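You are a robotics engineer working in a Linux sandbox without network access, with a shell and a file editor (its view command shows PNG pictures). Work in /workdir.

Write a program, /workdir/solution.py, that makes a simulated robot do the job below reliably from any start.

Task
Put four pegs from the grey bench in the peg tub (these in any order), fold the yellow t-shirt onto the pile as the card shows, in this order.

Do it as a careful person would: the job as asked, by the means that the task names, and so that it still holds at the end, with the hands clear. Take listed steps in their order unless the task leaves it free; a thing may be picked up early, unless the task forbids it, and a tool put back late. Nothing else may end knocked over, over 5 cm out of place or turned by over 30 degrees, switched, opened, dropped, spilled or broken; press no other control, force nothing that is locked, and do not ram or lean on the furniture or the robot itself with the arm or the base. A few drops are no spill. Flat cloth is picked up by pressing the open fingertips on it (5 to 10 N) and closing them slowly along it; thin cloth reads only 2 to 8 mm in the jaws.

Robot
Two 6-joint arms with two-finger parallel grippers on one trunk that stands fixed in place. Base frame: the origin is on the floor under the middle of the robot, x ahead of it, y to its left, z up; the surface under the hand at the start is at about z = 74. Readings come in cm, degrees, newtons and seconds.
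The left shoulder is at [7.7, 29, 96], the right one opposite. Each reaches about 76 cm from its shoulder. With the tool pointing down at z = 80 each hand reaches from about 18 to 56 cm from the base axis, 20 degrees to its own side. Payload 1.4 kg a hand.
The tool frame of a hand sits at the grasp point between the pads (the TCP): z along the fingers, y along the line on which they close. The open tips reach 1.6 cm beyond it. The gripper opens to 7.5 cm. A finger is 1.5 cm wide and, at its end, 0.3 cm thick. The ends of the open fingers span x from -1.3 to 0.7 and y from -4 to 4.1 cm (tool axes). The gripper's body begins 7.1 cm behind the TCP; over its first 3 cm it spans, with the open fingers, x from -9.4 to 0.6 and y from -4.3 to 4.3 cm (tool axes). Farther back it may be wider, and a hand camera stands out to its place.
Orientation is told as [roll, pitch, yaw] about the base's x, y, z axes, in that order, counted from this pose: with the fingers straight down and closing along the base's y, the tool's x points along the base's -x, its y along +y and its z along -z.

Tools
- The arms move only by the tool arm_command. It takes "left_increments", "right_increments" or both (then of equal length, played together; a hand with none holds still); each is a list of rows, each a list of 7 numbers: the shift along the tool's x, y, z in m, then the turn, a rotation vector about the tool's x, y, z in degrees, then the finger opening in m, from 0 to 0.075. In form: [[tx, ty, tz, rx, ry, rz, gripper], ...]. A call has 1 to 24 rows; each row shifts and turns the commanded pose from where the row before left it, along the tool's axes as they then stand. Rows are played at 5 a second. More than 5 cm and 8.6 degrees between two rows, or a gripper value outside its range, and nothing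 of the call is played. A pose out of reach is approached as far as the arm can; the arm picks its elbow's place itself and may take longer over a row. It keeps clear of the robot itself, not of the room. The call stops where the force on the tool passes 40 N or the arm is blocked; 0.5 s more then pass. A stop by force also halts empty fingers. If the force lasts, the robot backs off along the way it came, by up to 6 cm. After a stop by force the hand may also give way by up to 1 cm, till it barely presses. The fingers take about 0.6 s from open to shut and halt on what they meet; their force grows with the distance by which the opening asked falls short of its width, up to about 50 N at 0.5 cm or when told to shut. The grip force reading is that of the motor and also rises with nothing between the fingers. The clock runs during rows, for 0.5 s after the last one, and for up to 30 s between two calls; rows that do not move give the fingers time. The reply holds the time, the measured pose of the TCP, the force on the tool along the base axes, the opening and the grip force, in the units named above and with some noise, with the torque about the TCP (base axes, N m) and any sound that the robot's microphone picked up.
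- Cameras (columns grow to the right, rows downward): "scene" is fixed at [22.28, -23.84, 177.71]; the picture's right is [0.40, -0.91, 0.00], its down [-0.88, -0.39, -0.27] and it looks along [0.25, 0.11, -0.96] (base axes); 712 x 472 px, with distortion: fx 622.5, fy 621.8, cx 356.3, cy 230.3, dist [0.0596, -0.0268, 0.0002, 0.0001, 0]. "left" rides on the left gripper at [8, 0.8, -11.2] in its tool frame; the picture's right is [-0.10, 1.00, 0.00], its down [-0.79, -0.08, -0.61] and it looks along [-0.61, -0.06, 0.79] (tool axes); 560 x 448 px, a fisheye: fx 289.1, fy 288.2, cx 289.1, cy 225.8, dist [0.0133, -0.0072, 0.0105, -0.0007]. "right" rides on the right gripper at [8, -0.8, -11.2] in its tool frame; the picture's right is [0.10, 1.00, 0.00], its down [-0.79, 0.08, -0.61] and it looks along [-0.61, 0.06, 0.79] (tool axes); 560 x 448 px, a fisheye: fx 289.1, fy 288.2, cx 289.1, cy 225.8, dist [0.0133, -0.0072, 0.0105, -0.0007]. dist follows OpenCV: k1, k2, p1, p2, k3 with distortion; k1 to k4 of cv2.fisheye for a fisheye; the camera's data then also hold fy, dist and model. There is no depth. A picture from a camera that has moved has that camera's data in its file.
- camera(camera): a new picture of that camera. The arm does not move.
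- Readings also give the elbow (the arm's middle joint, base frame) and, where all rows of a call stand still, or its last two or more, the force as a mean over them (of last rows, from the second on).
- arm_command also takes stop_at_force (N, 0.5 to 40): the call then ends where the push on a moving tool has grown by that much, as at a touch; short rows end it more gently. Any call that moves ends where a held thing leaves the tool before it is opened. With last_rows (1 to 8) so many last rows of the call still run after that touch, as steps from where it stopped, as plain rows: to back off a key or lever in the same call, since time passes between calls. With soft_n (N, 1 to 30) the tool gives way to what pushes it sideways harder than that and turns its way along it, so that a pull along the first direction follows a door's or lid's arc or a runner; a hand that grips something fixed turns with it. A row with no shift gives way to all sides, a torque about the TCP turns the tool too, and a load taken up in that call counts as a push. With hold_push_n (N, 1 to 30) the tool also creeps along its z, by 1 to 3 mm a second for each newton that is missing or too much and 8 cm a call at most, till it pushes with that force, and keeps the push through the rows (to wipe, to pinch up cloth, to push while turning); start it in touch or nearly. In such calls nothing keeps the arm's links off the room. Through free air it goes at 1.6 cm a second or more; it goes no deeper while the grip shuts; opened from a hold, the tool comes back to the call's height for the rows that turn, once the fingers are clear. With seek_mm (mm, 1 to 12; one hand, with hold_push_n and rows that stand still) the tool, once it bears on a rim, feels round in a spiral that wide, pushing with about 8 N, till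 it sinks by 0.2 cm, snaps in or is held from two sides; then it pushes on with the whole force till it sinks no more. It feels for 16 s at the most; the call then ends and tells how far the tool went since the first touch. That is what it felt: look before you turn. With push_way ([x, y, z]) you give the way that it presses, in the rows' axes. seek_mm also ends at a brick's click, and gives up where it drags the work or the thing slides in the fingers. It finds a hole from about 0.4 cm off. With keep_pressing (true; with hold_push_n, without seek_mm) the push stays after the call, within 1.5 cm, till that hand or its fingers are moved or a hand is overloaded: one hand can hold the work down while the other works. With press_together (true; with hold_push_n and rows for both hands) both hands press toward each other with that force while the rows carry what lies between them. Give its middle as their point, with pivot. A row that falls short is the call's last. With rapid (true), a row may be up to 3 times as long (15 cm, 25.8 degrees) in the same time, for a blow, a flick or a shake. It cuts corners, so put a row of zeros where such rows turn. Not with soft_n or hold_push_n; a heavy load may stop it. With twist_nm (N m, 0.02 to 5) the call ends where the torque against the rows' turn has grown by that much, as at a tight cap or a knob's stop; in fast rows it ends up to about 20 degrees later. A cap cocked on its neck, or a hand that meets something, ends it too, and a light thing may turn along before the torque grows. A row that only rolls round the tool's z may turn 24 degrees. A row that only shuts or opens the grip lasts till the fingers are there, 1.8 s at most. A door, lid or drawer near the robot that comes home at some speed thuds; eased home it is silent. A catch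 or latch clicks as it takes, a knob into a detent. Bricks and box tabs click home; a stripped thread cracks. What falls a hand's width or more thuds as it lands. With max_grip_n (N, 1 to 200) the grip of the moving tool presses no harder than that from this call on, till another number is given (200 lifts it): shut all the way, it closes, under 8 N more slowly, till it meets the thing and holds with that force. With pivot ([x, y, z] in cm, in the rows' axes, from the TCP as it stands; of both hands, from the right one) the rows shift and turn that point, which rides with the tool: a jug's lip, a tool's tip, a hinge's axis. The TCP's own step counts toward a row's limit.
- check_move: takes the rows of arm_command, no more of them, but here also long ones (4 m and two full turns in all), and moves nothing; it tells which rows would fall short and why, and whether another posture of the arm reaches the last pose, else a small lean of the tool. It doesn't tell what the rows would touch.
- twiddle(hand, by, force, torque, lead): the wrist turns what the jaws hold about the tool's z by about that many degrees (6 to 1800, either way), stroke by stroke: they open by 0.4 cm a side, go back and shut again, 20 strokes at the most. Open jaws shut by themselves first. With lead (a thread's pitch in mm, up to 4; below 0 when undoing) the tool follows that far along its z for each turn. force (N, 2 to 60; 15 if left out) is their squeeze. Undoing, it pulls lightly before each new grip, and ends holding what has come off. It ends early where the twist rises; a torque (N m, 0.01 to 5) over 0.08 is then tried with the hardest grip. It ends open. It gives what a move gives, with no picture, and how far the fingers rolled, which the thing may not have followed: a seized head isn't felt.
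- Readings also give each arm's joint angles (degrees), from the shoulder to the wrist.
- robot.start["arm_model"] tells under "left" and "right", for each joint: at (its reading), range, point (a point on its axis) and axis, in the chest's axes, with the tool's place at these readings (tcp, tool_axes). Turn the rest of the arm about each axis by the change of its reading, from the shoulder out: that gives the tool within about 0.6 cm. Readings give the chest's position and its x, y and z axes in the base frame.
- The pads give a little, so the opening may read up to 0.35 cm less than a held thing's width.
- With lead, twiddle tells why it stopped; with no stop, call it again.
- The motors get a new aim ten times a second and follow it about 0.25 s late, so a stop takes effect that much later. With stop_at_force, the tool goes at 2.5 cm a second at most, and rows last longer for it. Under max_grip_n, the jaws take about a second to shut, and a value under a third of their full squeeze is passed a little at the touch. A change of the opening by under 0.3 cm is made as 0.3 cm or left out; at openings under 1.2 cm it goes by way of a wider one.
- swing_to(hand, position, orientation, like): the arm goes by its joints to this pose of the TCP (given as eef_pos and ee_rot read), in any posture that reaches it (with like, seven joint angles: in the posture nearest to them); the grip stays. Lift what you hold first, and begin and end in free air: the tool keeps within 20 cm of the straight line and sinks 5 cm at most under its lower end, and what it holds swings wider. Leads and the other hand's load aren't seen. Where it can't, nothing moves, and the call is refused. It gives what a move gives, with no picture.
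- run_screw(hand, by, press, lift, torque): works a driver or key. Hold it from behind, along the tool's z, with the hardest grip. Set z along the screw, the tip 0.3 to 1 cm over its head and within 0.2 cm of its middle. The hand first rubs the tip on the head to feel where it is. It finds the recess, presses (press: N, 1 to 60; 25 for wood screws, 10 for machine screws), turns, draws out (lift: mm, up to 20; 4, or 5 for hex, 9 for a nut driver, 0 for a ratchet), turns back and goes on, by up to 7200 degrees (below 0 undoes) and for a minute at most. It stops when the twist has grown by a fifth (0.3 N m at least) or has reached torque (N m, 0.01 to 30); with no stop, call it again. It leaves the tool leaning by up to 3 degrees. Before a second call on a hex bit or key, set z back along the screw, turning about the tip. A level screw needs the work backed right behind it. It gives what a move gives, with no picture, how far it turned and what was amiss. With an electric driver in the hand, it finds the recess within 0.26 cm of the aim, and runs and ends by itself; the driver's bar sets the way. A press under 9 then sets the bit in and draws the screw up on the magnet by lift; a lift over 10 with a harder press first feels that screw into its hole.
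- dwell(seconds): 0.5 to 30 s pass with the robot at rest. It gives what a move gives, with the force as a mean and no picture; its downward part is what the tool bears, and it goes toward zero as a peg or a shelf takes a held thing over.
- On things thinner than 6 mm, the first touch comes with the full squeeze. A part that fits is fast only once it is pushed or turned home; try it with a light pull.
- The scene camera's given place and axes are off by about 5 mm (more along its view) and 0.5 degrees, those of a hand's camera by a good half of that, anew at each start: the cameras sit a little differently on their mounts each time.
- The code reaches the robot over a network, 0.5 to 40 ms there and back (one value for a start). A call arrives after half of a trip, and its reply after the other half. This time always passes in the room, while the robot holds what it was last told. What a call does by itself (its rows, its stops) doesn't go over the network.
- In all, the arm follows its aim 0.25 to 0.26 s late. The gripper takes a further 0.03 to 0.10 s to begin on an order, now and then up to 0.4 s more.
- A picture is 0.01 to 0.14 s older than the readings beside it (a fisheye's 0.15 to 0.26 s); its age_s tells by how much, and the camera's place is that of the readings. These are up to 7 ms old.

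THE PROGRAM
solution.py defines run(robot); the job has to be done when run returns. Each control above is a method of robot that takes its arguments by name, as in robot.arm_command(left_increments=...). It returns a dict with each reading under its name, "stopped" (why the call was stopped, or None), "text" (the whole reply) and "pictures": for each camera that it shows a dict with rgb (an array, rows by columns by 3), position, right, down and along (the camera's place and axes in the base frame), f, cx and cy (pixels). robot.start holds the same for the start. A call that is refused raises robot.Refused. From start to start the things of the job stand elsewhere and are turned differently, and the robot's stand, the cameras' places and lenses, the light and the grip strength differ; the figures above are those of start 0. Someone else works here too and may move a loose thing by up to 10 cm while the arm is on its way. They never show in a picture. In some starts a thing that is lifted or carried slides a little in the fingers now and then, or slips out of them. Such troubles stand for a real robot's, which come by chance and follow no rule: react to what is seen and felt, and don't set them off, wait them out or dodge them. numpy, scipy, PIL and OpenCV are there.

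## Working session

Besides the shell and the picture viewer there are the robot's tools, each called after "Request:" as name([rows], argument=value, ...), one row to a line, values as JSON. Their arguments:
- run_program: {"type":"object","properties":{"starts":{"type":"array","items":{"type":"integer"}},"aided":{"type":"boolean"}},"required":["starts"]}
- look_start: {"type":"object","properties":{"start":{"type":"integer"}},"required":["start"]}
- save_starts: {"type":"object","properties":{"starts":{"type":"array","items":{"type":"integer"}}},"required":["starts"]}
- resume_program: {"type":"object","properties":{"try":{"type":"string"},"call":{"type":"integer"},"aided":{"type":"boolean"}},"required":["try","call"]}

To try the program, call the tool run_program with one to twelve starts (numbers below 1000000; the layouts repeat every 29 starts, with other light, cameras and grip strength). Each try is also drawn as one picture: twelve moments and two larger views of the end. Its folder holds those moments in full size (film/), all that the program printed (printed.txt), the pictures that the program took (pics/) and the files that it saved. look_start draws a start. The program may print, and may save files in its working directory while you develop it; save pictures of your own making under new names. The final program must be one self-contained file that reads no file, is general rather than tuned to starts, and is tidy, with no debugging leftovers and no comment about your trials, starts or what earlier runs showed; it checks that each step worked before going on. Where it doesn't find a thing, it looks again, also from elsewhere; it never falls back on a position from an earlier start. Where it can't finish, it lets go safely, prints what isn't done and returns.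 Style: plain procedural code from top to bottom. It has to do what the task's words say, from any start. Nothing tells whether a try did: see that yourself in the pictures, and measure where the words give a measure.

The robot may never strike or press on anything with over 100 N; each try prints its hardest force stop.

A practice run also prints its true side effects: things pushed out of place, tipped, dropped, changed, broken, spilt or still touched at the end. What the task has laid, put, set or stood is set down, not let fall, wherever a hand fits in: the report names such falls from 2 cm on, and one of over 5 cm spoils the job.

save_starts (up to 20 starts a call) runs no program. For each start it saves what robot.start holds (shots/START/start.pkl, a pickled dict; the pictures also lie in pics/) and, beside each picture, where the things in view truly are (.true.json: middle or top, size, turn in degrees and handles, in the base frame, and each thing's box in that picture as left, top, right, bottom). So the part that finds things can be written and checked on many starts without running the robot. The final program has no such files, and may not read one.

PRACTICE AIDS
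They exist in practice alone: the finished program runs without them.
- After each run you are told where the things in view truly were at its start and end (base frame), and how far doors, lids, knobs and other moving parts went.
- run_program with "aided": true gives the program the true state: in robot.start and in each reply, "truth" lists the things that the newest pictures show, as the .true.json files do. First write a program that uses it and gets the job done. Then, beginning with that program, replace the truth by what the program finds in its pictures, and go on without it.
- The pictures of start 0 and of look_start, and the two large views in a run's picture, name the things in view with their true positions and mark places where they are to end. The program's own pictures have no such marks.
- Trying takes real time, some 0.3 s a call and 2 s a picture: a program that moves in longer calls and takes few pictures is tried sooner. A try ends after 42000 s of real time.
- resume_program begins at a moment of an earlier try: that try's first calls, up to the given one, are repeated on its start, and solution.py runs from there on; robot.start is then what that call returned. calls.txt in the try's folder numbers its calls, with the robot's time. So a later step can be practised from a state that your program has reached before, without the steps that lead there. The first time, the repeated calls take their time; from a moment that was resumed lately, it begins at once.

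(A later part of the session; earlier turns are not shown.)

```bash
cd /workdir && cat src/b_sight.py
```

```text
# ---------------------------------------------------------------- seeing

def frame_of(picture):
    return np.stack([picture["right"], picture["down"], picture["along"]], 1)


def snapshot(hand):
    """A picture from a hand once it has come to rest, with the motor angles at which it was taken."""
    for _ in range(8):
        before = read_pose(hand)[0]
        state["reply"] = state["robot"].dwell(seconds=0.5)
        if norm(read_pose(hand)[0] - before) < 0.08:
            break
    reply = state["robot"].camera(camera=hand)
    state["truth"] = reply.get("truth")  #dev
    picture = reply["pictures"][hand]
    place, frame = state["mount"][hand]
    axes = frame_of(picture) @ frame.T
    motors = solve(hand, picture["position"] - axes @ place, axes, limited=False)
    hidden = SHUT_FINGERS if width(hand) < 1.2 else OPEN_FINGERS
    view = dict(picture, hand=hand, motors=motors, hidden=hidden, other=read_joints(OTHER[hand]))
    state.setdefault("views", []).append(dict(view, rgb=None, truth=state["truth"], ncall=CALLS[0]))  #dev
    return view


def lens(view):
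    """Where the camera truly was, and its axes."""
    hand = view["hand"]
    tcp, axes = pose_of(hand, view["motors"] + state["offsets"][hand])
    place, frame = state["mount"][hand]
    return tcp + axes @ place, axes @ frame @ turned(state["skew"][hand])


def pixels(view, points):
    place, frame = lens(view)
    local = (points - place) @ frame
    side = norm(local[..., :2]) + 1e-9
    angle = np.minimum(np.arctan2(side, local[..., 2]), 1.3)
    spread = angle * np.polyval([*view["dist"][::-1], 1], angle ** 2)
    return local[..., :2] * (spread / side)[..., None] * (view["f"], view["fy"]) + (view["cx"], view["cy"])


def clear_field(view):
    """The part of a picture that shows the room and not the robot."""
    clear = np.zeros(view["rgb"].shape[:2], np.uint8)
    cv2.circle(clear, (int(view["cx"]), int(view["cy"])), int(view["f"] * 1.04), 1, -1)
    cv2.fillPoly(clear, [view["hidden"]], 0)
    middles = balls(OTHER[view["hand"]], view["other"])
    for pixel, size in zip(pixels(view, middles), (BALL_RADII + 3) / norm(middles - lens(view)[0])):
        cv2.circle(clear, tuple(pixel.astype(int).tolist()), int(min(size, 1) * view["f"]), 0, -1)
    return cv2.erode(clear, np.ones((5, 5)), borderValue=0)


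def is_grey(colours):
    red, green, blue = np.moveaxis(colours, -1, 0)
    return (abs(red - blue) < 0.11) & (abs(red - green) < 0.075)


def top_view(view, z):
    """A picture laid on the grid at this height, and how well each cell is seen.

    The colours are logarithms, with the bench at zero. Highlights are stretched, as the camera clips them.
    """
    place = lens(view)[0]
    points = at(GRID, z)
    where = pixels(view, points).astype(np.float32)
    colours = cv2.remap(view["rgb"].astype(np.float32), where, None, cv2.INTER_LINEAR)
    colours = np.log(colours + 8 * np.maximum(colours - 244, 0) + 4)
    colours = cv2.GaussianBlur(colours, (0, 0), 0.6) - state["tint"][view["hand"]]
    over_plate = place + (points - place) * (place[2] - PLATE[2]) / (place[2] - z)
    seen = (cv2.remap(clear_field(view), where, None, cv2.INTER_NEAREST) > 0) & ~on_plate(over_plate)
    distance = norm(points - place)
    quality = seen * (place[2] - z) / distance * (30 / np.maximum(distance, 30)) ** 2
    grey = colours[is_grey(colours) & (quality > 0.15), 1]
    return colours - (np.percentile(grey, 40) if len(grey) else np.log(130)), quality


def mosaic(views, z):
    """One top view made of the best parts of several pictures."""
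    colours, quality = top_view(views[0], z)
    for view in views[1:]:
        more, better = top_view(view, z)
        colours = np.where((better > quality)[..., None], more, colours)
        quality = np.maximum(quality, better)
    return colours, quality


def coloured(colours, name):
    red, green, blue = np.moveaxis(colours, -1, 0)
    if name == "red":
        return (red - green > 0.7) & (red - blue > 0.7)
    if name == "yellow":
        return (green - blue > 0.5) & (red > green) & (red - green < 0.6)
    if name == "green":
        return (green - red > 0.25) & (green > blue - 0.05)
    if name == "wood":
        return (red - blue > 0.26) & (red - green < 0.5) & (red > -0.7)
    return is_grey(colours) & (abs(green) < 0.3)


def outline(mask):
    contours = cv2.findContours(mask.astype(np.uint8), cv2.RETR_EXTERNAL, cv2.CHAIN_APPROX_NONE)[0]
    columns, rows = max(contours, key=len)[:, 0].T
    return GRID[rows, columns]


def covered(corners):
    """The cells inside the convex outline of these points."""
    rows, columns = cell(corners)
    hull = cv2.convexHull(np.stack([columns, rows], 1).astype(np.int32))
    return cv2.fillPoly(np.zeros(GRID_X.shape, np.uint8), [hull], 1) > 0


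def box_of(mask):
    """Middle, heading of the long side, length and breadth of the smallest rectangle round a mask."""
    middle, sides, angle = cv2.minAreaRect(outline(mask).astype(np.float32))
    return vec(*middle), angle + 90 * (sides[1] > sides[0]), max(sides) + CELL, min(sides) + CELL


def rim_of(mask, near=0.5, far=2.0):
    """The cells just round a mask."""
    return depth(mask).clip(-far, -near) == depth(mask)


def whole(mask, quality):
    return quality[rim_of(mask, 0, 0.6)].min() > 0.05


def find_tub(view):
    """The middle of the red tub, if this picture shows all of it."""
    colours, quality = top_view(view, TUB_SEEN)
    for patch in patches(closed(coloured(colours, "red") & (quality > 0), 3), 55)[:1]:
        inside = depth(covered(outline(patch)))
        if 4.3 < inside.max() < 7 and whole(patch, quality):
            return GRID[inside > inside.max() - 0.3].mean(0)


def find_sail(view, z=PILE_SEEN):
    """The top shirt of the pile and the middle of the white sail printed on it, if this picture shows the sail."""
    colours, quality = top_view(view, z)
    for patch in patches(coloured(colours, "green") & (quality > 0), 120):
        top = opened(ndimage.binary_fill_holes(closed(patch, 2.5)), 1)
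        sail = (depth(top) > 0.5) & (colours[..., 0] > 0.1) & (abs(colours[..., 0] - colours[..., 2]) < 0.2)
        if top.sum() * CELL ** 2 < 600 and 18 < sail.sum() * CELL ** 2 < 65 and whole(closed(sail, 1), quality):
            return top, GRID[sail].mean(0)


def slab_of(points):
    """Middle and heading of a patch, and how far its length and breadth are off a peg's."""
    spreads, ways = np.linalg.eigh(np.cov(points.T))
    return points.mean(0), heading(ways[:, 1]), abs(np.sqrt(12 * spreads) - (2.0, 7.9))


def find_pegs(view, pairs=False):
    """Middle and heading of each peg that lies on the bench in this picture: by itself, or else against another."""
    colours, quality = top_view(view, PEG_SEEN)
    pegs = []
    cloth = depth(state["shirt"] if pairs else opened(coloured(colours, "yellow"), 1.2)) > -0.5
    for patch in patches(closed(coloured(colours, "wood") & ~cloth & (quality > 0), 0.4), 26 if pairs else 6):
        if patch.sum() * CELL ** 2 > (55 if pairs else 26) or not whole(patch, quality):
            continue
        points = GRID[patch]
        slabs = [slab_of(points)]
        if pairs:
            along = points @ unit(np.arange(0, 180, 10)).T
            halves = [half for share in (44, 50, 56) for half in (along > np.percentile(along, share, axis=0)).T]
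            slabs = min(([slab_of(points[half]), slab_of(points[~half])] for half in halves),
                        key=lambda pair: norm(np.r_[pair[0][2], pair[1][2]]))
        bare = (is_grey(colours) | cloth & (not pairs))[rim_of(patch)].mean()
        if bare > (0.75 if pairs else 0.55) and all((off < (1.3, 1.6)).all() for _, _, off in slabs):
            pegs += [(middle, angle) for middle, angle, _ in slabs]
    return pegs


def viewpoint(hand, target, height, roll=0.0, least_tilt=0.0):
    """A posture with the TCP at this height whose camera has the target in its clear field."""
    facing = bearing(hand, target)
    axes = tool(facing + roll, np.arange(least_tilt, 71, 5.0), facing)
    sight, place = axes @ vec(-0.2, 0, 0.98), axes @ state["mount"][hand][0]
    joints = solve(hand, at(target, BENCH) - sight * (BENCH - height - place[:, 2:]) / sight[:, 2:] - place, axes)
    joints = joints[leeway(hand, joints) > 2]
    return joints[0] if len(joints) else None


def look_from(hand, joints):
    travel({hand: joints}, opening=0, rest=2)
    return snapshot(hand)


# ---------------------------------------------------------------- getting to know the bench and the arms

def learn_tint(views):
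    """Take the bench round the tub and the shirt for grey."""
    found = []
    for view in views:
        colours, quality = top_view(view, BENCH)
        for patch in patches((coloured(colours, "red") | coloured(colours, "yellow")) & (quality > 0.12), 50):
            found.append(np.median(colours[rim_of(patch, 2, 8) & (quality > 0)], 0))
    found = [tint - tint[1] for tint in found if abs(tint - tint[1]).max() < 0.27]
    if found:
        state["tint"][views[0]["hand"]] += np.median(found, 0)
    return bool(found)


def sight_lines(views):
    """Match the pegs, the tub and the sail between pictures: their places, and each picture's rays to them."""
    sightings = []
    for view in views:
        tub, sail = find_tub(view), find_sail(view)
        points = [at(middle, PEG_SEEN) for middle, _ in find_pegs(view)]
        points += [] if tub is None else [at(tub, TUB_SEEN)]
        sightings.append((view, np.reshape(points, (-1, 3)), None if sail is None else at(sail[1], PILE_SEEN)))
    sails = [sail for _, _, sail in sightings if sail is not None]
    counts = np.array([len(points) for _, points, _ in sightings])
    if (counts > 1).sum() < 4 or not sails:
        raise Trouble("the pegs, the tub and the pile were not seen well enough")
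    marks = sightings[np.where(counts > 5, 0, counts).argmax()][1]
    lines = []
    for view, points, sail in sightings:
        matches = [] if sail is None else [(sail, len(marks))]
        if len(points) > 1:
            shifts = (marks[:, None] - points).reshape(-1, 3) * (1, 1, 0)
            misses = norm((marks[:, None] - points - shifts[:, None, None]) * (1, 1, 9))
            misses = misses[(misses.min(1).clip(0, 3).sum(1) + 0.1 * norm(shifts)).argmin()]
            matches += [(point, miss.argmin()) for point, miss in zip(points, misses.T) if miss.min() < 2.5]
        if matches:
            place, frame = lens(view)
            lines.append((view, (np.array([m[0] for m in matches]) - place) @ frame, [m[1] for m in matches]))
    return np.vstack([marks, np.median(sails, 0)]), lines


def calibrate(views):
    """Find the errors of the joints and cameras that make all pictures agree; give the sail's place."""
    marks, lines = sight_lines(views)
    blur = np.where(marks[:, 2] == TUB_SEEN, 0.018, 0.008)
    usual = np.r_[0, TUCKED]

    def misfit(guess):
        for hand, errors in zip(HANDS, guess[:18].reshape(2, 9)):
            state["offsets"][hand], state["skew"][hand] = errors[:6].copy(), errors[6:].copy()
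        places = guess[18:].reshape(-1, 3)
        misses = [guess[:18] / np.tile([2.5] * 6 + [0.5, 0.2, 0.2], 2),
                  (places - marks)[:, 2] / np.where(marks[:, 2] == PEG_SEEN, 0.02, 0.5)]
        misses += [(pose_of(hand, usual + state["offsets"][hand])[0] - pose_of(hand, usual)[0]) / 0.7 for hand in HANDS]
        for view, rays, which in lines:
            place, frame = lens(view)
            rays = rays @ frame.T
            miss = place + rays * (places[which, 2:] - place[2]) / rays[:, 2:] - places[which]
            miss = miss[:, :2] / (blur[which] * norm(rays) ** 2 / -rays[:, 2])[:, None]
            misses.append((miss / (1 + norm(miss)[:, None] ** 2 / 6) ** 0.4).ravel())
        return np.concatenate(misses)

    fit = optimize.least_squares(misfit, np.r_[np.zeros(18), marks.ravel()], max_nfev=40)
    log("calibrated", len(lines), np.median(abs(misfit(fit.x))), fit.x[:18], fit.x[-3:])  #dev
    misfit(fit.x)
    return fit.x[-3:]
```

```bash
cd /workdir && cat src/c_bench.py src/d_pegs.py
```

```text
def learn_bench(views):
    """Map where the bench is, and how high the card stands on it."""
    colours, quality = mosaic(views, BENCH)
    bare = (coloured(colours, "bench") | coloured(colours, "yellow")) & (quality > 0.02)
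    bare = patches(closed(opened(closed(bare, 0.3), 1.5), 3), 1000)
    if not bare:
        raise Trouble("the bench was not made out")
    state["card"] = np.zeros(GRID_X.shape)
    printed = is_grey(colours) & (abs(colours[..., 1]) > 0.3) & (quality > 0.02) & (norm(GRID) > 45)
    for card in patches(closed(opened(closed(printed, 2.5), 3), 8), 300)[:1]:
        points = GRID[card]
        inward = unit(heading(points.mean(0)) + np.arange(-20, 46))
        behind = points @ inward.T
        front = np.percentile(behind, 0.3, axis=0)
        foot = (behind < front + 2).sum(0).argmax()
        behind = GRID @ inward[foot] - front[foot] + 1
        state["card"] = np.clip(CARD_SLOPE * behind, 0, 28) * (depth(card) > -2.5)
    state["bench"] = ndimage.binary_fill_holes(bare[0]) & (state["card"] == 0)


def find_pile(view):
    """Middle and collar's heading, length and breadth of the pile's top shirt, if this picture shows its full size."""
    found = find_sail(view, state["pile_top"])
    if found:
        middle, angle, length, breadth = box_of(found[0])
        log("pile", middle, angle, length, breadth)  #dev
        if 20 < length < 23.5 and 16.6 < breadth < 19.5:
            return np.r_[middle, wrap(angle + 180 * ((found[1] - middle) @ unit(angle) > 0)), length, breadth]


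def map_things():
    """Bring the maps of heights and of the bench's free places up to date."""
    middle, (angle, length, breadth) = state["pile"][:2], state["pile"][2:]
    along, across = (abs((GRID - middle) @ unit(angle + turn)) for turn in (0, 90))
    pile = (along < length / 2 + 1) & (across < breadth / 2 + 1)
    tub = norm(GRID - state["tub"]) < TUB_RADIUS + 0.5
    set_heights(BENCH + np.max([state["card"], pile * (state["pile_top"] - BENCH), tub * TUB_HEIGHT,
                                state["shirt"] * state["heap"]], 0))
    state["free_of_tub"] = depth(state["bench"] & ~pile)
    state["free"] = depth(state["bench"] & ~pile & ~tub)
    state["obstacles"] = -depth(pile | (state["card"] > 0))


def sweep(hand, facings):
    """Pictures of the bench from a near and a far place in each of these directions."""
    park(OTHER[hand])
    stands = [solve(hand, at(BASE[hand][:2] + far * unit(facing), z), tool(facing, tilt))
              for facing in facings for far, z, tilt in ((25, 103, 6), (46, 101, 20))]
    return [look_from(hand, joints) for joints in stands if leeway(hand, joints) > 0]


def views_of(hand, target, stands):
    """Pictures of a place, taken one at a time from each (height, roll, tilt) that the hand can take."""
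    park(OTHER[hand])
    for stand in stands:
        joints = viewpoint(hand, target, *stand)
        if joints is not None:
            yield look_from(hand, joints)


def nearest_hand(xy):
    return min(HANDS, key=lambda hand: norm(xy - BASE[hand][:2]))


def seek(hand, find, place, what):
    """Look at a place, from elsewhere if need be, till this finder sees its thing."""
    for view in views_of(hand, place, ((96, 0, 0), (104, 0, 0), (98, 50, 0), (98, -50, 0), (112, 0, 20))):
        found = find(view)
        if found is not None:
            return found
    raise Trouble(f"{what} was not found")


def sails_in(views):
    return [found[1] for found in map(find_sail, views) if found]


def get_to_know():
    """Survey the bench, calibrate the arms, find the tub, the pile and the shirt; give the pictures taken."""
    views = []
    for hand, facings, more in (("right", (-50, -5, 40), (70,)), ("left", (5, -40), (45, -70))):
        seen = sweep(hand, facings)
        if not learn_tint(seen):
            seen += sweep(hand, more)
            if not learn_tint(seen):
                raise Trouble("the bench was not found")
        views += seen
    sails = sails_in(views)
    if not sails or min(sail[0] for sail in sails) < 25:
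        views += sweep("right", (-90,))
        sails = sails_in(views)
    pegs = [middle for view in views for middle, _ in find_pegs(view)]
    if not sails or not pegs:
        raise Trouble("the pile and the pegs were not both found")

    stands = ((100, 0, 0), (90, 70, 0), (100, 50, 15), (108, 0, 30), (100, -50, 15), (90, -70, 0), (88, 0, 20))
    close = []
    for hand in HANDS:
        close += views_of(hand, np.median(pegs, 0), stands)
        learn_tint([view for view in views + close if view["hand"] == hand])
    over_pile = list(views_of(nearest_hand(sails[0]), np.median(sails, 0), stands))
    sail = calibrate(views + close + over_pile)
    learn_bench(views)

    colours, quality = mosaic(views, BENCH + 2)
    near_bench = (depth(closed(state["bench"], 12)) > 0) & (state["card"] == 0) & (quality > 0.05)
    tub, shirt = (patches(coloured(colours, name) & near_bench, 50) for name in ("red", "yellow"))
    if not tub or not shirt:
        raise Trouble("the tub and the shirt were not both found")
    place = GRID[tub[0]].mean(0)
    state["bench"] |= (depth(tub[0]) > -4) & (state["card"] == 0)
    state.update(shirt=shirt[0], heap=6, pile_top=sail[2])
    piles = [pile for pile in map(find_pile, over_pile) if pile is not None]
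    state["pile"] = np.median(piles, 0) if piles else seek(nearest_hand(sail[:2]), find_pile, sail[:2], "the pile")
    state["tub"] = seek(nearest_hand(place), find_tub, place, "the tub")
    map_things()
    return views + close


# ---------------------------------------------------------------- the pegs and their tub

def drop_ways(hand, held, axes, yaw, count, shift=(0, 1.1), solver=tilted):
    """Postures over the tub and in it that lay the peg level, for grips with the TCP this far from under the peg."""
    facing = bearing(hand, state["tub"])
    spot = at(placed(vec(shift) * (1, (-1) ** count), state["tub"], facing)[0], BENCH + (1.7 if count else 0.8))
    spin = turned(UP * (facing - yaw)[..., None])
    tcp = spot + (spin @ held[..., None])[..., 0]
    return np.stack([solver(hand, tcp + height * UP, spin @ axes) for height in (5, 0)], -2)


def grip_places(pegs):
    """The three best places for the pads on the first of these pegs, clear of the others, and their costs."""
    (peg, angle), *others = pegs
    shift, aside = choices((0, 1.3, -1.3, 2.4, -2.4), (0, 0.7, -0.7))
    pads = placed(np.stack([shift, aside], 1), peg, angle)
    cost = 6 * abs(shift) + 15 * abs(aside)
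    tips = placed(np.stack(choices((-0.7, 0.7), (-2, 2)), 1), pads, angle)
    for other in others:
        spine = placed(np.stack(choices(np.linspace(-3.2, 3.2, 9), 0), 1), *other)
        cost += 40 * short_of(norm(tips[:, :, None] - spine).min((1, 2)), 1.6)
    best = np.argsort(cost)[:3]
    return pads[best], cost[best]


def plan_peg(hand, pegs, count):
    """The cost of the best grip on the first peg, postures over and at it, the opening, and the grip for drop_ways."""
    peg, angle = pegs[0]
    flip, twist, lean, side, which = choices((0, 180), (0, 15, -15, 30, -30, 45, -45), np.arange(-48, 49, 4),
                                             (0, 10, -10, 20, -20), range(3))
    pads, cost = (values[which.astype(int)] for values in grip_places(pegs))
    yaw = angle + flip + twist
    axes = turned(at(unit(yaw), 0) * side[:, None]) @ tool(yaw, lean)
    opening = PEG_OPENING + 0.05 * abs(twist)
    tcp = at(pads - axes[:, :2, 2], BENCH + 0.3 + tip_drop(axes, opening))
    held = tcp - at(peg + ((pads - peg) @ unit(angle + 90))[:, None] * unit(angle + 90), BENCH)
    ways = np.concatenate([np.stack([solve(hand, tcp + height * UP, axes) for height in (4, 0)], 1),
                           drop_ways(hand, held, axes, yaw, count, solver=solve)], 1)
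    on_cloth = np.max([depth(state["shirt"])[cell(pads + way * unit(yaw + 90))] for way in (-2, 2)], 0)
    cost += 0.6 * abs(twist) + 0.3 * abs(lean) + 1.2 * abs(side) + 10 * np.clip(on_cloth + 1, 0, 2)
    cost += 15 * short_of(headroom(hand, ways).min(1), 0.5) + 0.5 * short_of(ways[..., 2], 45).max(1)
    best = np.nan_to_num(cost, nan=np.inf).argmin()
    return np.nan_to_num(cost[best], nan=np.inf), ways[best, :2], opening[best], (held[best], axes[best], yaw[best])


def pegs_near(place):
    """A finder for the peg that lies at a place, followed by the others in view."""
    def find(view):
        pegs = sorted(find_pegs(view) + find_pegs(view, pairs=True), key=lambda peg: norm(peg[0] - place))
        return pegs if pegs and norm(pegs[0][0] - place) < 3 else None
    return find


def stow_peg(peg, count):
    """Take the peg that was seen here and lay it in the tub, which holds so many already."""
    hand = min(HANDS, key=lambda hand: plan_peg(hand, [peg], count)[0] - 20 * (hand == state.get("peg_hand")))
    state["peg_hand"] = hand
    pegs = seek(hand, pegs_near(peg[0]), peg[0], "a peg")
    cost, (over, down), opening, held = plan_peg(hand, pegs, count)
    log("peg", hand, *pegs[0], cost, [t["centre"] for t in true("peg") if norm(t["centre"][:2] - peg[0]) < 3])  #dev
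    if cost > 190:
        raise Trouble("a peg is out of reach")
    travel({hand: over}, opening=opening)
    move({hand: [down]}, step=2, rest=1)
    grip([hand], 0)
    if width(hand) < 1.0:
        grip([hand], opening)
        press({hand: shifted(hand, down, -1.1 * UP)}, 0.9)
        down = shifted(hand, aim_joints(hand), UP)
        move({hand: [down]})
        grip([hand], 0)
    log("took", width(hand), lag(hand))  #dev
    if not 1.0 < width(hand) < 3.6:
        raise Trouble("a peg was missed")
    move({hand: [over]})
    try:
        state["tub"] = seek(hand, find_tub, state["tub"], "the tub")
        log("tub", state["tub"], width(hand), [t["centre"] for t in true("peg tub")])  #dev
        map_things()
        above, inside = drop_ways(hand, *held, count)
        if width(hand) < 1.0 or np.isnan([above, inside]).any():
            raise Trouble("a peg could not be brought to the tub")
        travel({hand: above})
    except Trouble:
        if width(hand) > 1.0:
            travel({hand: over})
            move({hand: [down]}, step=2)
        raise
    for shift in ((0, -1.1), (-1.2, 0), (1.2, 0), (0, 2.2), None):
        move({hand: [inside]}, step=2, rest=2)
        log("drop", lag(hand))  #dev
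        if lag(hand)[2] < 1.2 or shift is None:
            break
        ways = drop_ways(hand, *held, count, shift)
        if not np.isnan(ways).any():
            move({hand: [above]}, {hand: ways[:1]})
            above, inside = ways
    grip([hand], width(hand) + 0.9, rest=1)
    move({hand: [above]}, step=3)


def loose_pegs(views, pairs):
    """The pegs that these pictures show on the bench, those seen most often first."""
    seen = [peg for view in views for peg in find_pegs(view, pairs) if state["free_of_tub"][cell(peg[0])] > -1]
    pegs = []
    while seen:
        groups = [[other for other in seen if norm(other[0] - peg[0]) < 2] for peg in seen]
        best = max(range(len(seen)), key=lambda k: len(groups[k]))
        if len(groups[best]) > 1:
            pegs.append(seen[best])
        seen = [peg for peg in seen if norm(peg[0] - seen[best][0]) >= 2]
    return pegs


def stow_pegs(views):
    """Put the pegs in the tub, and look again till none is left on the bench."""
    count = 0
    for again in range(6):
        pegs = loose_pegs(views, pairs=False)
        if count < PEGS and not pegs:
            pegs = loose_pegs(views, pairs=True)
        log("pegs", count, *[peg[0] for peg in pegs])  #dev
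        if count >= PEGS and not pegs:
            return
        count = min(count, max(PEGS - len(pegs), 0))
        for peg in pegs:
            try:
                stow_peg(peg, count)
                count += 1
            except Trouble as trouble:
                log("trouble", trouble)  #dev
                let_go()
        tub = state["tub"]
        views = sweep("left", (25, -10, -45)) + sweep("right", (50, 15, -20) if again % 2 else (35, 0))
        views += views_of(nearest_hand(tub), tub, ((100, 0, 0), (100, 60, 0)))
    raise Trouble("not all four pegs are in the tub")


def plan_slide(hand, goal):
    """Postures that hold the tub by its rim on its way to this place: on the bench, just off it, and over it."""
    round_by, flip, side, lean = choices(np.arange(0, 360, 15), (90, -90), (0, 10, 20), np.arange(-48, 49, 6))
    axes = turned(at(unit(round_by + 90), 0) * side[:, None]) @ tool(round_by + flip, lean)
    rim = at((TUB_RADIUS - 0.3) * unit(round_by), BENCH + TUB_HEIGHT - 1.2) - 0.5 * axes[..., 2]
    tcp = at(np.linspace(state["tub"], goal, 5), 0) + rim[:, None]
    ways = np.stack([solve(hand, tcp + height * UP, axes[:, None]) for height in (0, 0.7, 5)], 1)
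    able = ~np.isnan(ways).any((1, 2, 3))
    cost = (0.5 * abs(lean) + abs(side - 6) + np.clip(40 - ways[..., 2], 0, None).max((1, 2)))[able]
    cost[headroom(hand, ways[able]).min((1, 2)) < 0.3] = np.inf
    return ways[able][cost.argmin()] if np.isfinite(cost).any() else None


def slide_tub(goals, costs):
    """Take the tub by its rim to the cheapest of these places that it can go to."""
    room = np.minimum(state["free_of_tub"], -depth(state["shirt"]))[cell(np.linspace(state["tub"], goals, 12, axis=1))]
    clear = room.min(1) > min(room[0, 0], TUB_RADIUS + 1) - 1
    options = [(costs[k] + 0.1 * far, hand, goals[k]) for k in np.flatnonzero(clear) for hand in HANDS
               for far in [max(norm(place - BASE[hand][:2]) for place in (goals[k], state["tub"]))] if far < 71]
    for _, hand, goal in sorted(options, key=lambda option: option[0])[:40]:
        if plan_slide(hand, goal) is not None:
            state["tub"] = seek(hand, find_tub, state["tub"], "the tub")
            ways = plan_slide(hand, goal)
            if ways is not None:
                break
    else:
        raise Trouble("the tub has no free way")
    down, carried, over = ways
    travel({hand: over[0]}, opening=3.2)
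    move({hand: down[:1]}, step=2, rest=1)
    grip([hand], 0, rest=2, max_grip_n=20)
    log("rim", hand, width(hand), state["tub"], goal, down[0])  #dev
    try:
        move({hand: carried[:1]}, {hand: carried[1:]}, {hand: [(down[-1] + carried[-1]) / 2]}, step=2.5, rest=1)
    finally:
        grip([hand], 2, rest=1, max_grip_n=200)
        state["tub"] = state["tub"] + (aim_point(hand) - pose_of(hand, down[0])[0])[:2]
        rise([hand], 6)
        map_things()
        state["tub"] = seek(hand, find_tub, state["tub"], "the tub")
        map_things()


def clear_tub_from(area):
    """Set the tub aside, away from the pile, if it stands near this area."""
    away = -depth(area)
    far = np.min([norm(GRID - BASE[hand][:2]) for hand in HANDS], 0)
    cost = 0.1 * norm(GRID - state["home"]) - 0.15 * norm(GRID - state["pile"][:2]) - np.minimum(away, 22)
    cost += np.clip(far - 60, 0, None) + np.clip(28 - far, 0, None)
    goals = GRID[::12, ::12][state["free_of_tub"][::12, ::12] > TUB_RADIUS + 3]
    for _ in range(2):
        better = goals[cost[cell(goals)] < cost[cell(state["tub"])] - 3]
        if away[cell(state["tub"])] > TUB_RADIUS + 5 or not len(better):
            return
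        try:
            slide_tub(better, cost[cell(better)])
        except Trouble as trouble:
            log("trouble", trouble)  #dev
            return


def put_tub_back():
    goals = np.vstack([state["home"], GRID[::8, ::8][state["free_of_tub"][::8, ::8] > TUB_RADIUS + 1]])
    for attempt in range(5):
        state["tub"] = seek(nearest_hand(state["tub"]), find_tub, state["tub"], "the tub")
        off = norm(state["tub"] - state["home"])
        if off < 2.5 + 0.5 * attempt:
            return
        better = goals[norm(goals - state["home"]) < off - 1]
        slide_tub(better, norm(better - state["home"]))
    raise Trouble("the tub is not back in its place")
```

```bash
cd /workdir && cat src/e_cloth.py
```

```text
# ---------------------------------------------------------------- handling cloth

def see_shirt(z=BENCH + 0.4):
    """Look till the whole shirt has been seen; keep its top view and give its colours."""
    views, targets = [], [GRID[state["shirt"]].mean(0)]
    ground = (depth(state["bench"]) > -1.5) | (depth(closed(state["bench"], 15)) > 0) & (state["card"] < 5)
    for attempt in range(5):
        stands = ((110, 0, 0), (102, 0, 0), (102, 50, 0), (102, -50, 0))
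        views += itertools.islice(views_of(nearest_hand(targets[-1]), targets[-1], stands), 1)
        found = []
        if views:
            colours, quality = mosaic(views, z)
            found = patches(closed(coloured(colours, "yellow") & ground & (quality > 0), 0.4), 60)
        if not found:
            views += sweep("left", (5, -40)) + sweep("right", (-50, -5, 40))
            continue
        unseen = [GRID[patch].mean(0) for patch in patches(rim_of(found[0], 0, 1.5) & ground & (quality < 0.22), 0.5)]
        unseen = [place for place in unseen if norm(place - targets).min() > 4]
        if not unseen:
            break
        targets.append(unseen[0])
    if not found:
        raise Trouble("the shirt is not on the bench")
    printed = (depth(found[0]) > -4) & ground & (colours[..., 2] - colours[..., 0] > 0.3) & (state["obstacles"] > 2)
    state["shirt"] = opened(ndimage.binary_fill_holes(found[0] | closed(printed | found[0], 0.6)), 0.4)
    state["shirt"] = patches(state["shirt"], 0)[0]
    keep(colours)  #dev
    return colours


def corners_of(mask):
    """The convex corners of a mask: their places, the headings that lead into them, and their angles."""
    edge = ndimage.gaussian_filter1d(outline(mask), 1.5, axis=0, mode="wrap")
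    before, after = (np.roll(edge, shift, 0) - edge for shift in (10, -10))
    angle = abs(wrap(heading(before) - heading(after)))
    angle[~mask[cell(edge + (before + after) / 2)]] = 180
    sharp = (angle == ndimage.minimum_filter1d(angle, 25, mode="wrap")) & (angle < 140)
    return edge[sharp], heading(before + after)[sharp], angle[sharp]


def pinch_options(hand, spot, yaw, fussy, period):
    """Costs and postures (over and on the cloth) of the pinches with level fingertips at a spot, the cheapest first.

    They close across about this yaw; with a period of 360 it also matters which finger is on which side.
    """
    turn, lean = choices(np.arange(-180, 180, 10), np.arange(-45, 53, 3))
    axes = tool(yaw + turn, lean)
    tcp = at(spot - 1.6 * axes[:, :2, 2], BENCH + tip_drop(axes, PINCH))
    ways = np.stack([solve(hand, tcp + height * UP, axes) for height in (3.5, -PRESS)], 1)
    cost = 0.05 * abs(ways[:, 1, 5]) + 0.5 * abs(lean) + 0.5 * np.clip(35 - ways[:, 0, 2], 0, None)
    cost += fussy * abs(wrap(turn, period))
    able = np.flatnonzero((headroom(hand, ways).min(1) > -0.5) & (fussy * abs(wrap(turn, period)) < 46))
    order = able[np.argsort(cost[able])]
    return cost[order], ways[order]


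def level_yaw(hand, joints):
    return heading(pose_of(hand, joints)[1][:, 1]) - 90


def plan_pinches(spots, yaws, fussy=0.3, period=180):
    """Postures of the best pinches for these hands at their spots; None if there are none."""
    options = {hand: pinch_options(hand, spots[hand], yaws[hand], fussy, period) for hand in spots}
    if not all(len(costs) for costs, _ in options.values()):
        return None
    if len(spots) == 1:
        return {hand: ways[0] for hand, (_, ways) in options.items()}
    costs = options["left"][0][:, None] + options["right"][0]
    order = np.argsort(costs, None)[:12000]
    for some in np.array_split(order, len(order) // 600 + 1):
        ways = {hand: options[hand][1][k] for hand, k in zip(HANDS, np.unravel_index(some, costs.shape))}
        apart = gap(ways).min(1) > 3
        if apart.any():
            return {hand: ways[hand][apart.argmax()] for hand in HANDS}


def shifted(hand, joints, shift):
    """These postures with the TCP shifted, where the arm can do that."""
    tcp, axes = pose_of(hand, joints)
    moved = tilted(hand, tcp + shift, axes)
    return np.where(np.isnan(moved), joints, moved)


def seen_shift(hand, spot, z):
    """How far this hand sees the shirt's outline round a spot off from where the top view has it."""
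    colours, quality = top_view(snapshot(hand), z)
    near = (norm(GRID - spot) < 9) & (depth(quality > 0.1) > 0.5)
    edge = GRID[near & (abs(depth(closed(coloured(colours, "yellow"), 0.4))) < 0.2)]
    shifts = np.stack(choices(*[np.arange(-2, 2.1, CELL)] * 2), 1)
    misfit = abs(depth(state["shirt"])[cell(edge - shifts[:, None])]).clip(0, 1.5).sum(1)
    return shifts[(misfit / max(len(edge), 30) + 0.08 * norm(shifts)).argmin()]


def approach(plans, opening, z=BENCH + 0.5):
    """Bring the hands over their pinches and let each check its place by its own camera; give the shifts found."""
    high = {hand: shifted(hand, plans[hand][0], 6 * UP) for hand in plans}
    if len(plans) == 2 and gap(high) < 2.5:
        high = {hand: plans[hand][0] for hand in plans}
    travel(high, opening=0)
    shifts = {hand: at(seen_shift(hand, pose_of(hand, plans[hand][1])[0][:2], z), 0) for hand in plans}
    log("shifts", *shifts.values())  #dev
    for hand in plans:
        plans[hand] = shifted(hand, plans[hand], shifts[hand])
    move({hand: [plans[hand][0]] for hand in plans}, opening=opening, rest=1)
    return shifts


def press(goals, deep=PRESS):
    """Go down to these postures, and trim them till the fingertips bear on the cloth as hard as they should."""
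    move({hand: [goals[hand]] for hand in goals}, step=2, rest=1)
    for _ in range(3):
        off = {hand: lag(hand)[2] - deep for hand in goals}
        log("press", *[lag(hand) for hand in goals])  #dev
        if max(map(abs, off.values())) < 0.35:
            return
        move({hand: [shifted(hand, aim_joints(hand), UP * np.clip(off[hand], -0.7, 0.7))] for hand in goals}, rest=1)


def pinch(plans, opening=PINCH):
    """Press the open fingertips on the cloth and close them, harder and again where they come up empty."""
    empty = list(plans)
    for attempt in range(3):
        press({hand: plans[hand][1] for hand in empty}, PRESS + 0.3 * attempt)
        grip(empty, 0)
        log("shut", *[round(width(hand), 2) for hand in plans])  #dev
        empty = [hand for hand in plans if not holds(hand)]
        if not empty:
            return
        move({hand: [plans[hand][0]] for hand in empty}, opening=opening + 0.7 * (attempt + 1))
    raise Trouble("the cloth could not be pinched")


def plan_drag(hand, spot, goal, spin, surface, opening):
    """Postures that draw the level fingertips from a spot straight to a goal, turning on the way; else None."""
    shares = np.linspace(0, 1, 2 + int(norm(goal - spot) / 4))[:, None]
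    yaw, sign = choices(np.arange(-180, 180, 10), (1, -1))
    lean = sign[:, None, None] * np.arange(0, 54, 3.0)
    axes = tool(yaw[:, None, None] + spin * shares, lean)
    tips = (spot + (goal - spot) * shares)[:, None]
    ways = solve(hand, at(tips - 1.6 * axes[..., :2, 2], surface + tip_drop(axes, opening) - DRAG_PRESS), axes)
    cost = abs(lean) + np.clip(35 - ways[..., 2], 0, None) + 0.05 * abs(ways[..., 5])
    cost[headroom(hand, ways) < -0.5] = np.inf
    best = cost.min(2).mean(1).argmin()
    if np.isfinite(cost[best].min(1)).all():
        return ways[best, np.arange(len(shares)), cost[best].argmin(1)]


def drag(spot, goal, spin=0.0, surface=BENCH, opening=7.4):
    """Press the open fingertips on what lies at a spot, and draw it over the bench to a goal."""
    for hand in sorted(HANDS, key=lambda hand: max(norm(place - BASE[hand][:2]) for place in (spot, goal))):
        way = plan_drag(hand, spot, goal, spin, surface, opening)
        if way is not None:
            break
    else:
        raise Trouble("a place to press on is out of reach")
    park(OTHER[hand])
    travel({hand: shifted(hand, way[0], 5 * UP)}, opening=opening)
    press({hand: way[0]}, DRAG_PRESS)
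    move({hand: shifted(hand, way[1:], aim_point(hand) - pose_of(hand, way[0])[0])}, step=2, rest=1)
    log("dragged", hand, spot, goal, spin, lag(hand))  #dev
    rise([hand], 6)


def release(hands, opening=PINCH):
    grip(hands, opening, rest=1)
    rise(hands, 6)


def let_go():
    """Lower what the hands hold onto the bench, open them and lift them clear."""
    for hand in HANDS:
        try:
            if holds(hand):
                spots = GRID[::8, ::8][state["free"][::8, ::8] > 8]
                spots = spots[np.argsort(norm(spots - aim_point(hand)[:2]))[:150]]
                ways = postures(hand, at(spots, BENCH + 2.6), bearing(hand, spots))
                ways = ways[gap({hand: ways, OTHER[hand]: aim_joints(OTHER[hand])}) > 0]
                if len(ways):
                    move({hand: ways[:1]}, step=3.5)
                release([hand])
            elif aim_point(hand)[2] < BENCH + 8:
                release([hand], max(width(hand), 2.5))
        except Trouble:
            continue


def yaw_of(hand):
    """The yaw of a hand, as postures takes it."""
    joints = aim_joints(hand)
    tcp, axes = pose_of(hand, joints)
    facing = bearing(hand, tcp)
    tilt = np.degrees(np.arctan2(axes[:2, 2] @ unit(facing), -axes[2, 2]))
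    return heading(axes[:, 1] @ tool(facing, tilt) @ DOWN) + facing - 90


def carry(paths, yaws, step=4.6, rest=0):
    """Take the hands along these lists of points, in step, turning them evenly to these yaws."""
    ways = {}
    for hand, path in paths.items():
        facing = bearing(hand, path)
        first = wrap(yaw_of(hand) - bearing(hand, aim_point(hand)))
        rolls = np.linspace(first, np.clip(wrap(yaws[hand] - facing[-1]), -105, 105), len(path) + 1)[1:]
        ways[hand] = postures(hand, path, facing + rolls)
        for share, margin in ((1, -0.7), (0.5, -0.7), (0, -0.7), (0, -2)):
            others = postures(hand, path, facing + rolls * share, margin)
            ways[hand] = np.where(np.isnan(ways[hand]), others, ways[hand])
    both = {hand: ways.get(hand, aim_joints(hand)) for hand in HANDS}
    if gap(both).min() < -1:
        log("carry", gap(both), *[np.c_[paths[h], ways[h]] for h in paths])  #dev
        raise Trouble("the hands cannot take the cloth that way")
    move(ways, step=step, rest=rest)
    if not all(map(holds, paths)):
        raise Trouble("the cloth slipped")


def strain(hand, points):
    """How hard it is for a hand to work at these places on the bench: zero where it is easy."""
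    far = norm(points - BASE[hand][:2])
    near_robot = np.clip(25 - points[..., 0], 0, None) * (abs(points[..., 1]) < 60)
    return 0.1 * np.clip(far - 56, 0, None) ** 2 + 3 * np.clip(far - 67, 0, None) + 0.3 * near_robot ** 2


def short_of(room, margin):
    return np.clip(margin - room, 0, None)


def sampled(headings, count=6000):
    """Places on the bench, spread evenly, each with one of these headings."""
    draw = np.random.default_rng(0)
    places = GRID[(state["free_of_tub"] > 1) & (norm(GRID) < 85)]
    return places[draw.integers(len(places), size=count)], draw.choice(headings, count)


def lay_path(end, trail, run, height):
    """Points from this high and this far toward the trailing heading down to the end of a lay."""
    shares = np.linspace(1, 0, 7)
    return at(end[..., None, :] + (run * unit(trail))[..., None, :] * shares[:, None], BENCH + 2.3 + height * shares)


def best_lay(paths, cost):
    """Of the lays with these paths for the hands, the index of the cheapest that the arms can follow."""
    order = np.argsort(cost)
    for some in np.array_split(order[:1200], 8):
        ways = {hand: postures(hand, paths[hand][some], bearing(hand, paths[hand][some])) for hand in paths}
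        able = np.all([~np.isnan(way).any((1, 2)) for way in ways.values()], 0)
        if len(ways) == 2:
            able &= gap(ways).min(1) > 2
        if able.any():
            return some[able.argmax()]
    raise Trouble("there is no room to lay the shirt out")


def hold_points(middles, trail, span):
    """Where the left and the right hand are, this far apart across the trailing heading, round these middles."""
    across = at(unit(90 + wrap(trail, 180)), 0)[..., None, :] * span / 2
    return {"left": middles + across, "right": middles - across}


def lift_to(points, yaws):
    """Lift the cloth, upward first and then over, till the hands are at these points."""
    shares = np.linspace(0, 1, 7)[1:, None] ** vec(1.6, 1.6, 0.9)
    carry({hand: aim_point(hand) + (points[hand] - aim_point(hand)) * shares for hand in points}, yaws)


def stretch():
    """Draw the hands apart till the cloth between them is taut; give the span that it has."""
    for _ in range(16):
        across = aim_point("left") - aim_point("right")
        way = across / norm(across)
        held_back = (lag("right") - lag("left")) @ way
        log("span", norm(across), held_back)  #dev
        if held_back > 1.7 or norm(across) > 56:
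            break
        carry({hand: (aim_point(hand) + way * side)[None] for hand, side in zip(HANDS, (1.5, -1.5))},
              {hand: yaw_of(hand) for hand in HANDS}, rest=1)
    return norm(across) - held_back - 0.5


# ---------------------------------------------------------------- spreading the shirt

def lay_by_one(corner, inward):
    """Hang the shirt from one corner and lay it down as a strip that both hands can reach."""
    spot = corner + 2.5 * unit(inward)
    park("left")
    plans = {hand: plan_pinch(hand, spot, inward, fussy=0.2) for hand in HANDS}
    hand = min(HANDS, key=lambda hand: plans[hand][0])
    if np.isinf(plans[hand][0]):
        log("corner", spot, state["card"][cell(spot)])  #dev
        raise Trouble("that corner is out of reach")
    end, trail = sampled(np.arange(-180, 180, 5.0))
    strip = placed(np.stack(choices(np.linspace(0, 48, 7), (-5, 5)), 1), end, trail)
    tips = strip[:, 0], strip[:, -1]
    cost = short_of(state["free"][cell(strip)], 5).sum(1) + 0.03 * abs(wrap(trail - 90, 180))
    cost += np.minimum(strain("left", tips[0]) + strain("right", tips[1]), strain("right", tips[0]) + strain("left", tips[1]))
    cost -= 0.05 * np.minimum(state["free"][cell(strip)].min(1), 15)
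    paths = lay_path(end, trail, 52, 53)
    best = best_lay({hand: paths}, cost)
    log("lay one", hand, spot, end[best], trail[best], cost[best])  #dev
    park(OTHER[hand])
    pinch({hand: plans[hand][1]})
    lift_to({hand: paths[best, 0]}, {hand: bearing(hand, paths[best, 0])})
    carry({hand: paths[best, 1:]}, {hand: bearing(hand, end[best])})
    release([hand])
    state["shirt"] = norm(GRID - strip[best].mean(0)) < 5
    return end[best][None]


def plan_lay(span):
    """Paths for both hands that lay out what hangs between them, with all of it left within reach."""
    end, trail = sampled(np.r_[-60:61:5.0, 120:241:5.0])
    sheet = np.stack(choices(np.linspace(0, 35, 5), np.linspace(-1, 1, 5)), 1)
    sheet[:, 1] *= np.interp(sheet[:, 0], (0, 35), (span / 2 + 2, 17))
    sheet = placed(sheet, end, trail)
    cost = short_of(state["free"][cell(sheet)], 3.5).sum(1) + 0.02 * abs(wrap(trail, 180))
    for middles, width_there in ((end, span), (end + 33 * unit(trail), 24)):
        for hand, points in hold_points(at(middles, 0)[:, None], trail, width_there).items():
            cost += strain(hand, points[:, 0, :2])
    paths = hold_points(lay_path(end, trail, 38, 39), trail, span)
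    best = best_lay(paths, cost)
    log("lay two", span, end[best], trail[best], cost[best])  #dev
    return {hand: paths[hand][best] for hand in HANDS}, trail[best]


def plan_pair(spots, yaws):
    """Pinches for the left and the right hand at these two places, in that order; None if they cannot be made."""
    plans = {hand: plan_pinch(hand, spot, yaw, fussy=0.3) for hand, spot, yaw in zip(HANDS, spots, yaws)}
    ways = {hand: plans[hand][1] for hand in HANDS}
    if all(np.isfinite(plan[0]) for plan in plans.values()) and gap(ways).min() > 1:
        return ways


def lay_by_two(plans, span):
    """Hang the shirt from two pinches about this far apart, draw it taut and lay it out; give where they were let go."""
    paths, trail = plan_lay(max(span, 40))
    hang = hold_points((paths["left"][:1] + paths["right"][:1]) / 2, trail, span - 3)
    pinch(plans)
    yaws = dict.fromkeys(HANDS, wrap(trail, 180))
    lift_to({hand: hang[hand][0] for hand in HANDS}, yaws)
    paths, trail = plan_lay(stretch())
    carry(paths, dict.fromkeys(HANDS, wrap(trail, 180)))
    release(HANDS)
    ends = np.array([paths[hand][-1, :2] for hand in HANDS])
    state["shirt"] = norm(GRID - ends.mean(0) - 15 * unit(trail)) < 5
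    return ends


def plan_spread():
    """Where to spread the shirt for folding: the middle of its hem and the heading of its collar."""
    hem, collar = sampled(np.arange(110, 251, 2.5), 30000)
    body = placed(np.stack(choices(np.linspace(0, 36, 5), (-15.5, 0, 15.5)), 1), hem, collar)
    sleeves = placed(np.array([[27, 20], [35, 23], [27, -20], [35, -23]]), hem, collar)
    neck = placed(np.array([[LENGTH, 9], [LENGTH, -9]]), hem, collar)
    cost = 3 * short_of(state["free_of_tub"][cell(np.concatenate([body, sleeves], 1))], 2).sum(1)
    cost += 0.6 * short_of(state["free_of_tub"][cell(neck)], 1.5).sum(1) + 0.02 * abs(collar - 180)
    cost += 0.3 * short_of(state["obstacles"][cell(np.concatenate([body, sleeves], 1))], 6).sum(1)
    work = np.concatenate([sleeves, placed(np.array([[2, 0], [2, 13], [2, -13], [40, 0]]), hem, collar)], 1)
    cost += 0.5 * np.minimum(strain("left", work), strain("right", work)).sum(1)
    paths = hold_points(lay_path(hem + 1.5 * unit(collar), collar, LENGTH, LENGTH), collar, HEM_SPAN)
    cost += sum(0.3 * strain(hand, paths[hand][:, -1, :2]) + 3 * short_of(paths[hand][:, 0, 0], 19) for hand in HANDS)
    best = best_lay(paths, cost)
    log("spread at", hem[best], collar[best], cost[best])  #dev
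    return hem[best], collar[best]


def find_hem():
    """The two corners of the hem and the heading from it toward the collar, if the hem lies open."""
    places, _, _ = corners_of(state["shirt"])
    inside = depth(state["shirt"])
    best = 0, None
    for first, second in itertools.permutations(places, 2):
        span, middle, collar = norm(second - first), (first + second) / 2, heading(second - first) + 90
        if BREADTH - 4.5 < span < BREADTH + 3:
            edge = np.stack(choices(0, np.linspace(-0.5, 0.5, 13) * span), 1)
            sides = [np.stack(choices(np.arange(2, 15, 2), side * span / 2), 1) for side in (-1, 1)]
            edge, *sides = (abs(inside[cell(placed(line, middle, collar))]) for line in (edge, *sides))
            filled = inside[cell(middle + 9 * unit(collar))] > 6
            score = 4 - edge.max() - min(side.mean() for side in sides) - 0.4 * max(side.mean() for side in sides)
            if filled and score > best[0]:
                best = score, (np.array([first, second]), collar)
    log("hem", best[0])  #dev
    return best[1]


def shows_print(colours, middle, collar):
    """Whether the print shows on the chest of a shirt with its hem here."""
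    along, across = ((GRID - middle) @ unit(collar + turn) for turn in (0, 90))
    chest = (along > 15) & (along < 30) & (abs(across) < 8) & (depth(state["shirt"]) > 0.3)
    return (chest & (colours[..., 2] > colours[..., 0])).sum() * CELL ** 2 > 4


def hem_spots(corners, collar):
    along = (corners[::-1] - corners) / norm(corners[1] - corners[0])
    return corners + along * (PINCH / 2 + 0.8) + 1.5 * unit(collar)


def turn_hem(plans):
    """Lay the hem down pointing away from the robot, so that the hands can change corners; give the new pinches."""
    end, trail = sampled(np.r_[70:91:5.0, -90:-69:5.0])
    sheet = placed(np.stack(choices(np.linspace(-2, 26, 5), (-16, 0, 16)), 1), end, trail)
    across = at(unit(trail + 90), 0)[:, None] * HEM_SPAN / 2 * np.random.default_rng(1).choice((-1, 1), (len(end), 1, 1))
    middles = lay_path(end, trail, 22, LENGTH)
    paths = {"left": middles + across, "right": middles - across}
    cost = short_of(state["free"][cell(sheet)], 3).sum(1) + 0.2 * abs(across[:, 0, 1])
    cost += sum(strain(hand, path[:, -1, :2]) for hand in HANDS for path in paths.values())
    best = best_lay(paths, cost)
    log("turn hem", end[best], trail[best], across[best, 0], cost[best])  #dev
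    pinch(plans)
    turn = wrap(heading(across[best, 0]) - 90)
    lift_to({hand: paths[hand][best, 0] for hand in HANDS}, dict.fromkeys(HANDS, turn))
    carry({hand: paths[hand][best, 1:] for hand in HANDS}, dict.fromkeys(HANDS, turn))
    release(HANDS)
    state["shirt"] = norm(GRID - end[best] - 5 * unit(trail[best])) < 5
    see_shirt()
    places = corners_of(state["shirt"])[0]
    corners = np.array([places[norm(places - end[best] - side * across[best, 0, :2] * 1.3).argmin()] for side in (-1, 1)])
    return plan_pair(hem_spots(corners, trail[best]), (-turn, -turn))


def smooth_out(yaw):
    """Set both pinches down and open them outward, so that the fingertips draw the pleats flat."""
    spots = {hand: aim_point(hand)[:2] + 1.6 * pose_of(hand, aim_joints(hand))[1][:2, 2] for hand in HANDS}
    landings = plan_pinches(spots, dict.fromkeys(HANDS, yaw), fussy=2, period=360)
    if landings:
        move({hand: [shifted(hand, landings[hand][1], 0.2 * UP)] for hand in HANDS}, step=2, rest=1)
        log("smooth", *[lag(hand) for hand in HANDS])  #dev
        apart = at(2.2 * unit(heading(spots["left"] - spots["right"])), 0)
        move({hand: [shifted(hand, aim_joints(hand), side * apart)] for hand, side in zip(HANDS, (1, -1))},
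             step=0.8, opening=PINCH, rest=1)
    release(HANDS)


def lay_by_hem(plans):
    """Hang the shirt from these pinches at its hem, lower it before the bench, and draw it up over the edge."""
    hem, collar = state["spread"]
    brink = np.argmin(state["bench"][cell(hem + np.arange(60.0)[:, None] * unit(collar))])
    along, height = np.array([[brink + 4, 49], [brink + 4, 38], [brink + 4, 27], [brink + 3, 17], [brink - 3, 12],
                              [brink * 0.65, 8], [brink * 0.35, 5], [1.5, 2.3]]).T
    middles = at(hem + along[:, None] * unit(collar), BENCH + height)
    yaws = dict.fromkeys(HANDS, collar - 180)
    approach(plans, PINCH)
    pinch(plans)
    lift_to({hand: path[0] for hand, path in hold_points(middles, collar, HEM_SPAN - 3).items()}, yaws)
    span = stretch()
    log("brink", brink, span)  #dev
    carry(hold_points(middles[:4], collar, span), yaws, step=3.5)
    keep_views()  #dev
    carry(hold_points(middles[4:], collar, span), yaws, step=3)
    smooth_out(collar - 180)
    state["shirt"] = norm(GRID - hem - 20 * unit(collar)) < 5


def next_pair(held, clean):
    """Pinches at the two corners that should open the shirt further, their span, and which of them is a new one."""
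    places, inward, _ = corners_of(state["shirt"])
    pairs = []
    for new, old in itertools.permutations(range(len(places)), 2):
        span = norm(places[new] - places[old])
        kept = norm(held - places[old])
        if len(held) == 2:
            score = abs((places[new] - held[0]) @ unit(heading(held[1] - held[0]) + 90)) + 0.2 * span
            score -= 2 * (kept - 4 * clean).clip(-4, None).min()
        else:
            score = span
        if span > 15:
            pairs.append((score, new, old, span))
    for _, new, old, span in sorted(pairs, reverse=True)[:6]:
        order = sorted((new, old), key=lambda k: -places[k, 1])
        plans = plan_pair(places[order] + 2.3 * unit(inward[order]), inward[order])
        if plans:
            was_clean = clean[norm(held - places[old]).argmin()]
            return plans, span - 4, np.array([len(held) - 1.0 or 0.5 if k == new else was_clean for k in order])


def spread_shirt():
    """Open the shirt, corner by corner, till it lies flat and face down."""
    held, clean = None, None
    state["heap"] = 0
    map_things()
    for attempt in range(12):
        colours = see_shirt()
        hem = find_hem()
        try:
            if hem:
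                lay_by_hem(*hem, shows_print(colours, hem[0].mean(0), hem[1]))
                colours = see_shirt()
                hem = find_hem()
                if hem and not shows_print(colours, hem[0].mean(0), hem[1]):
                    return
                held = None
                continue
            pair = None if held is None else next_pair(held, clean)
            if pair:
                held, clean = lay_by_two(*pair[:2]), pair[2]
            else:
                places, inward, angles = corners_of(state["shirt"])
                awkward = np.minimum(strain("left", places), strain("right", places))
                k = (angles + 5 * awkward + 60 * np.random.default_rng(attempt).random(len(angles)) * (attempt > 0)).argmin()
                held, clean = lay_by_one(places[k], inward[k]), np.zeros(1)
        except Trouble as trouble:
            log("trouble", trouble)  #dev
            held = None
            let_go()
    raise Trouble("the shirt could not be spread")
```

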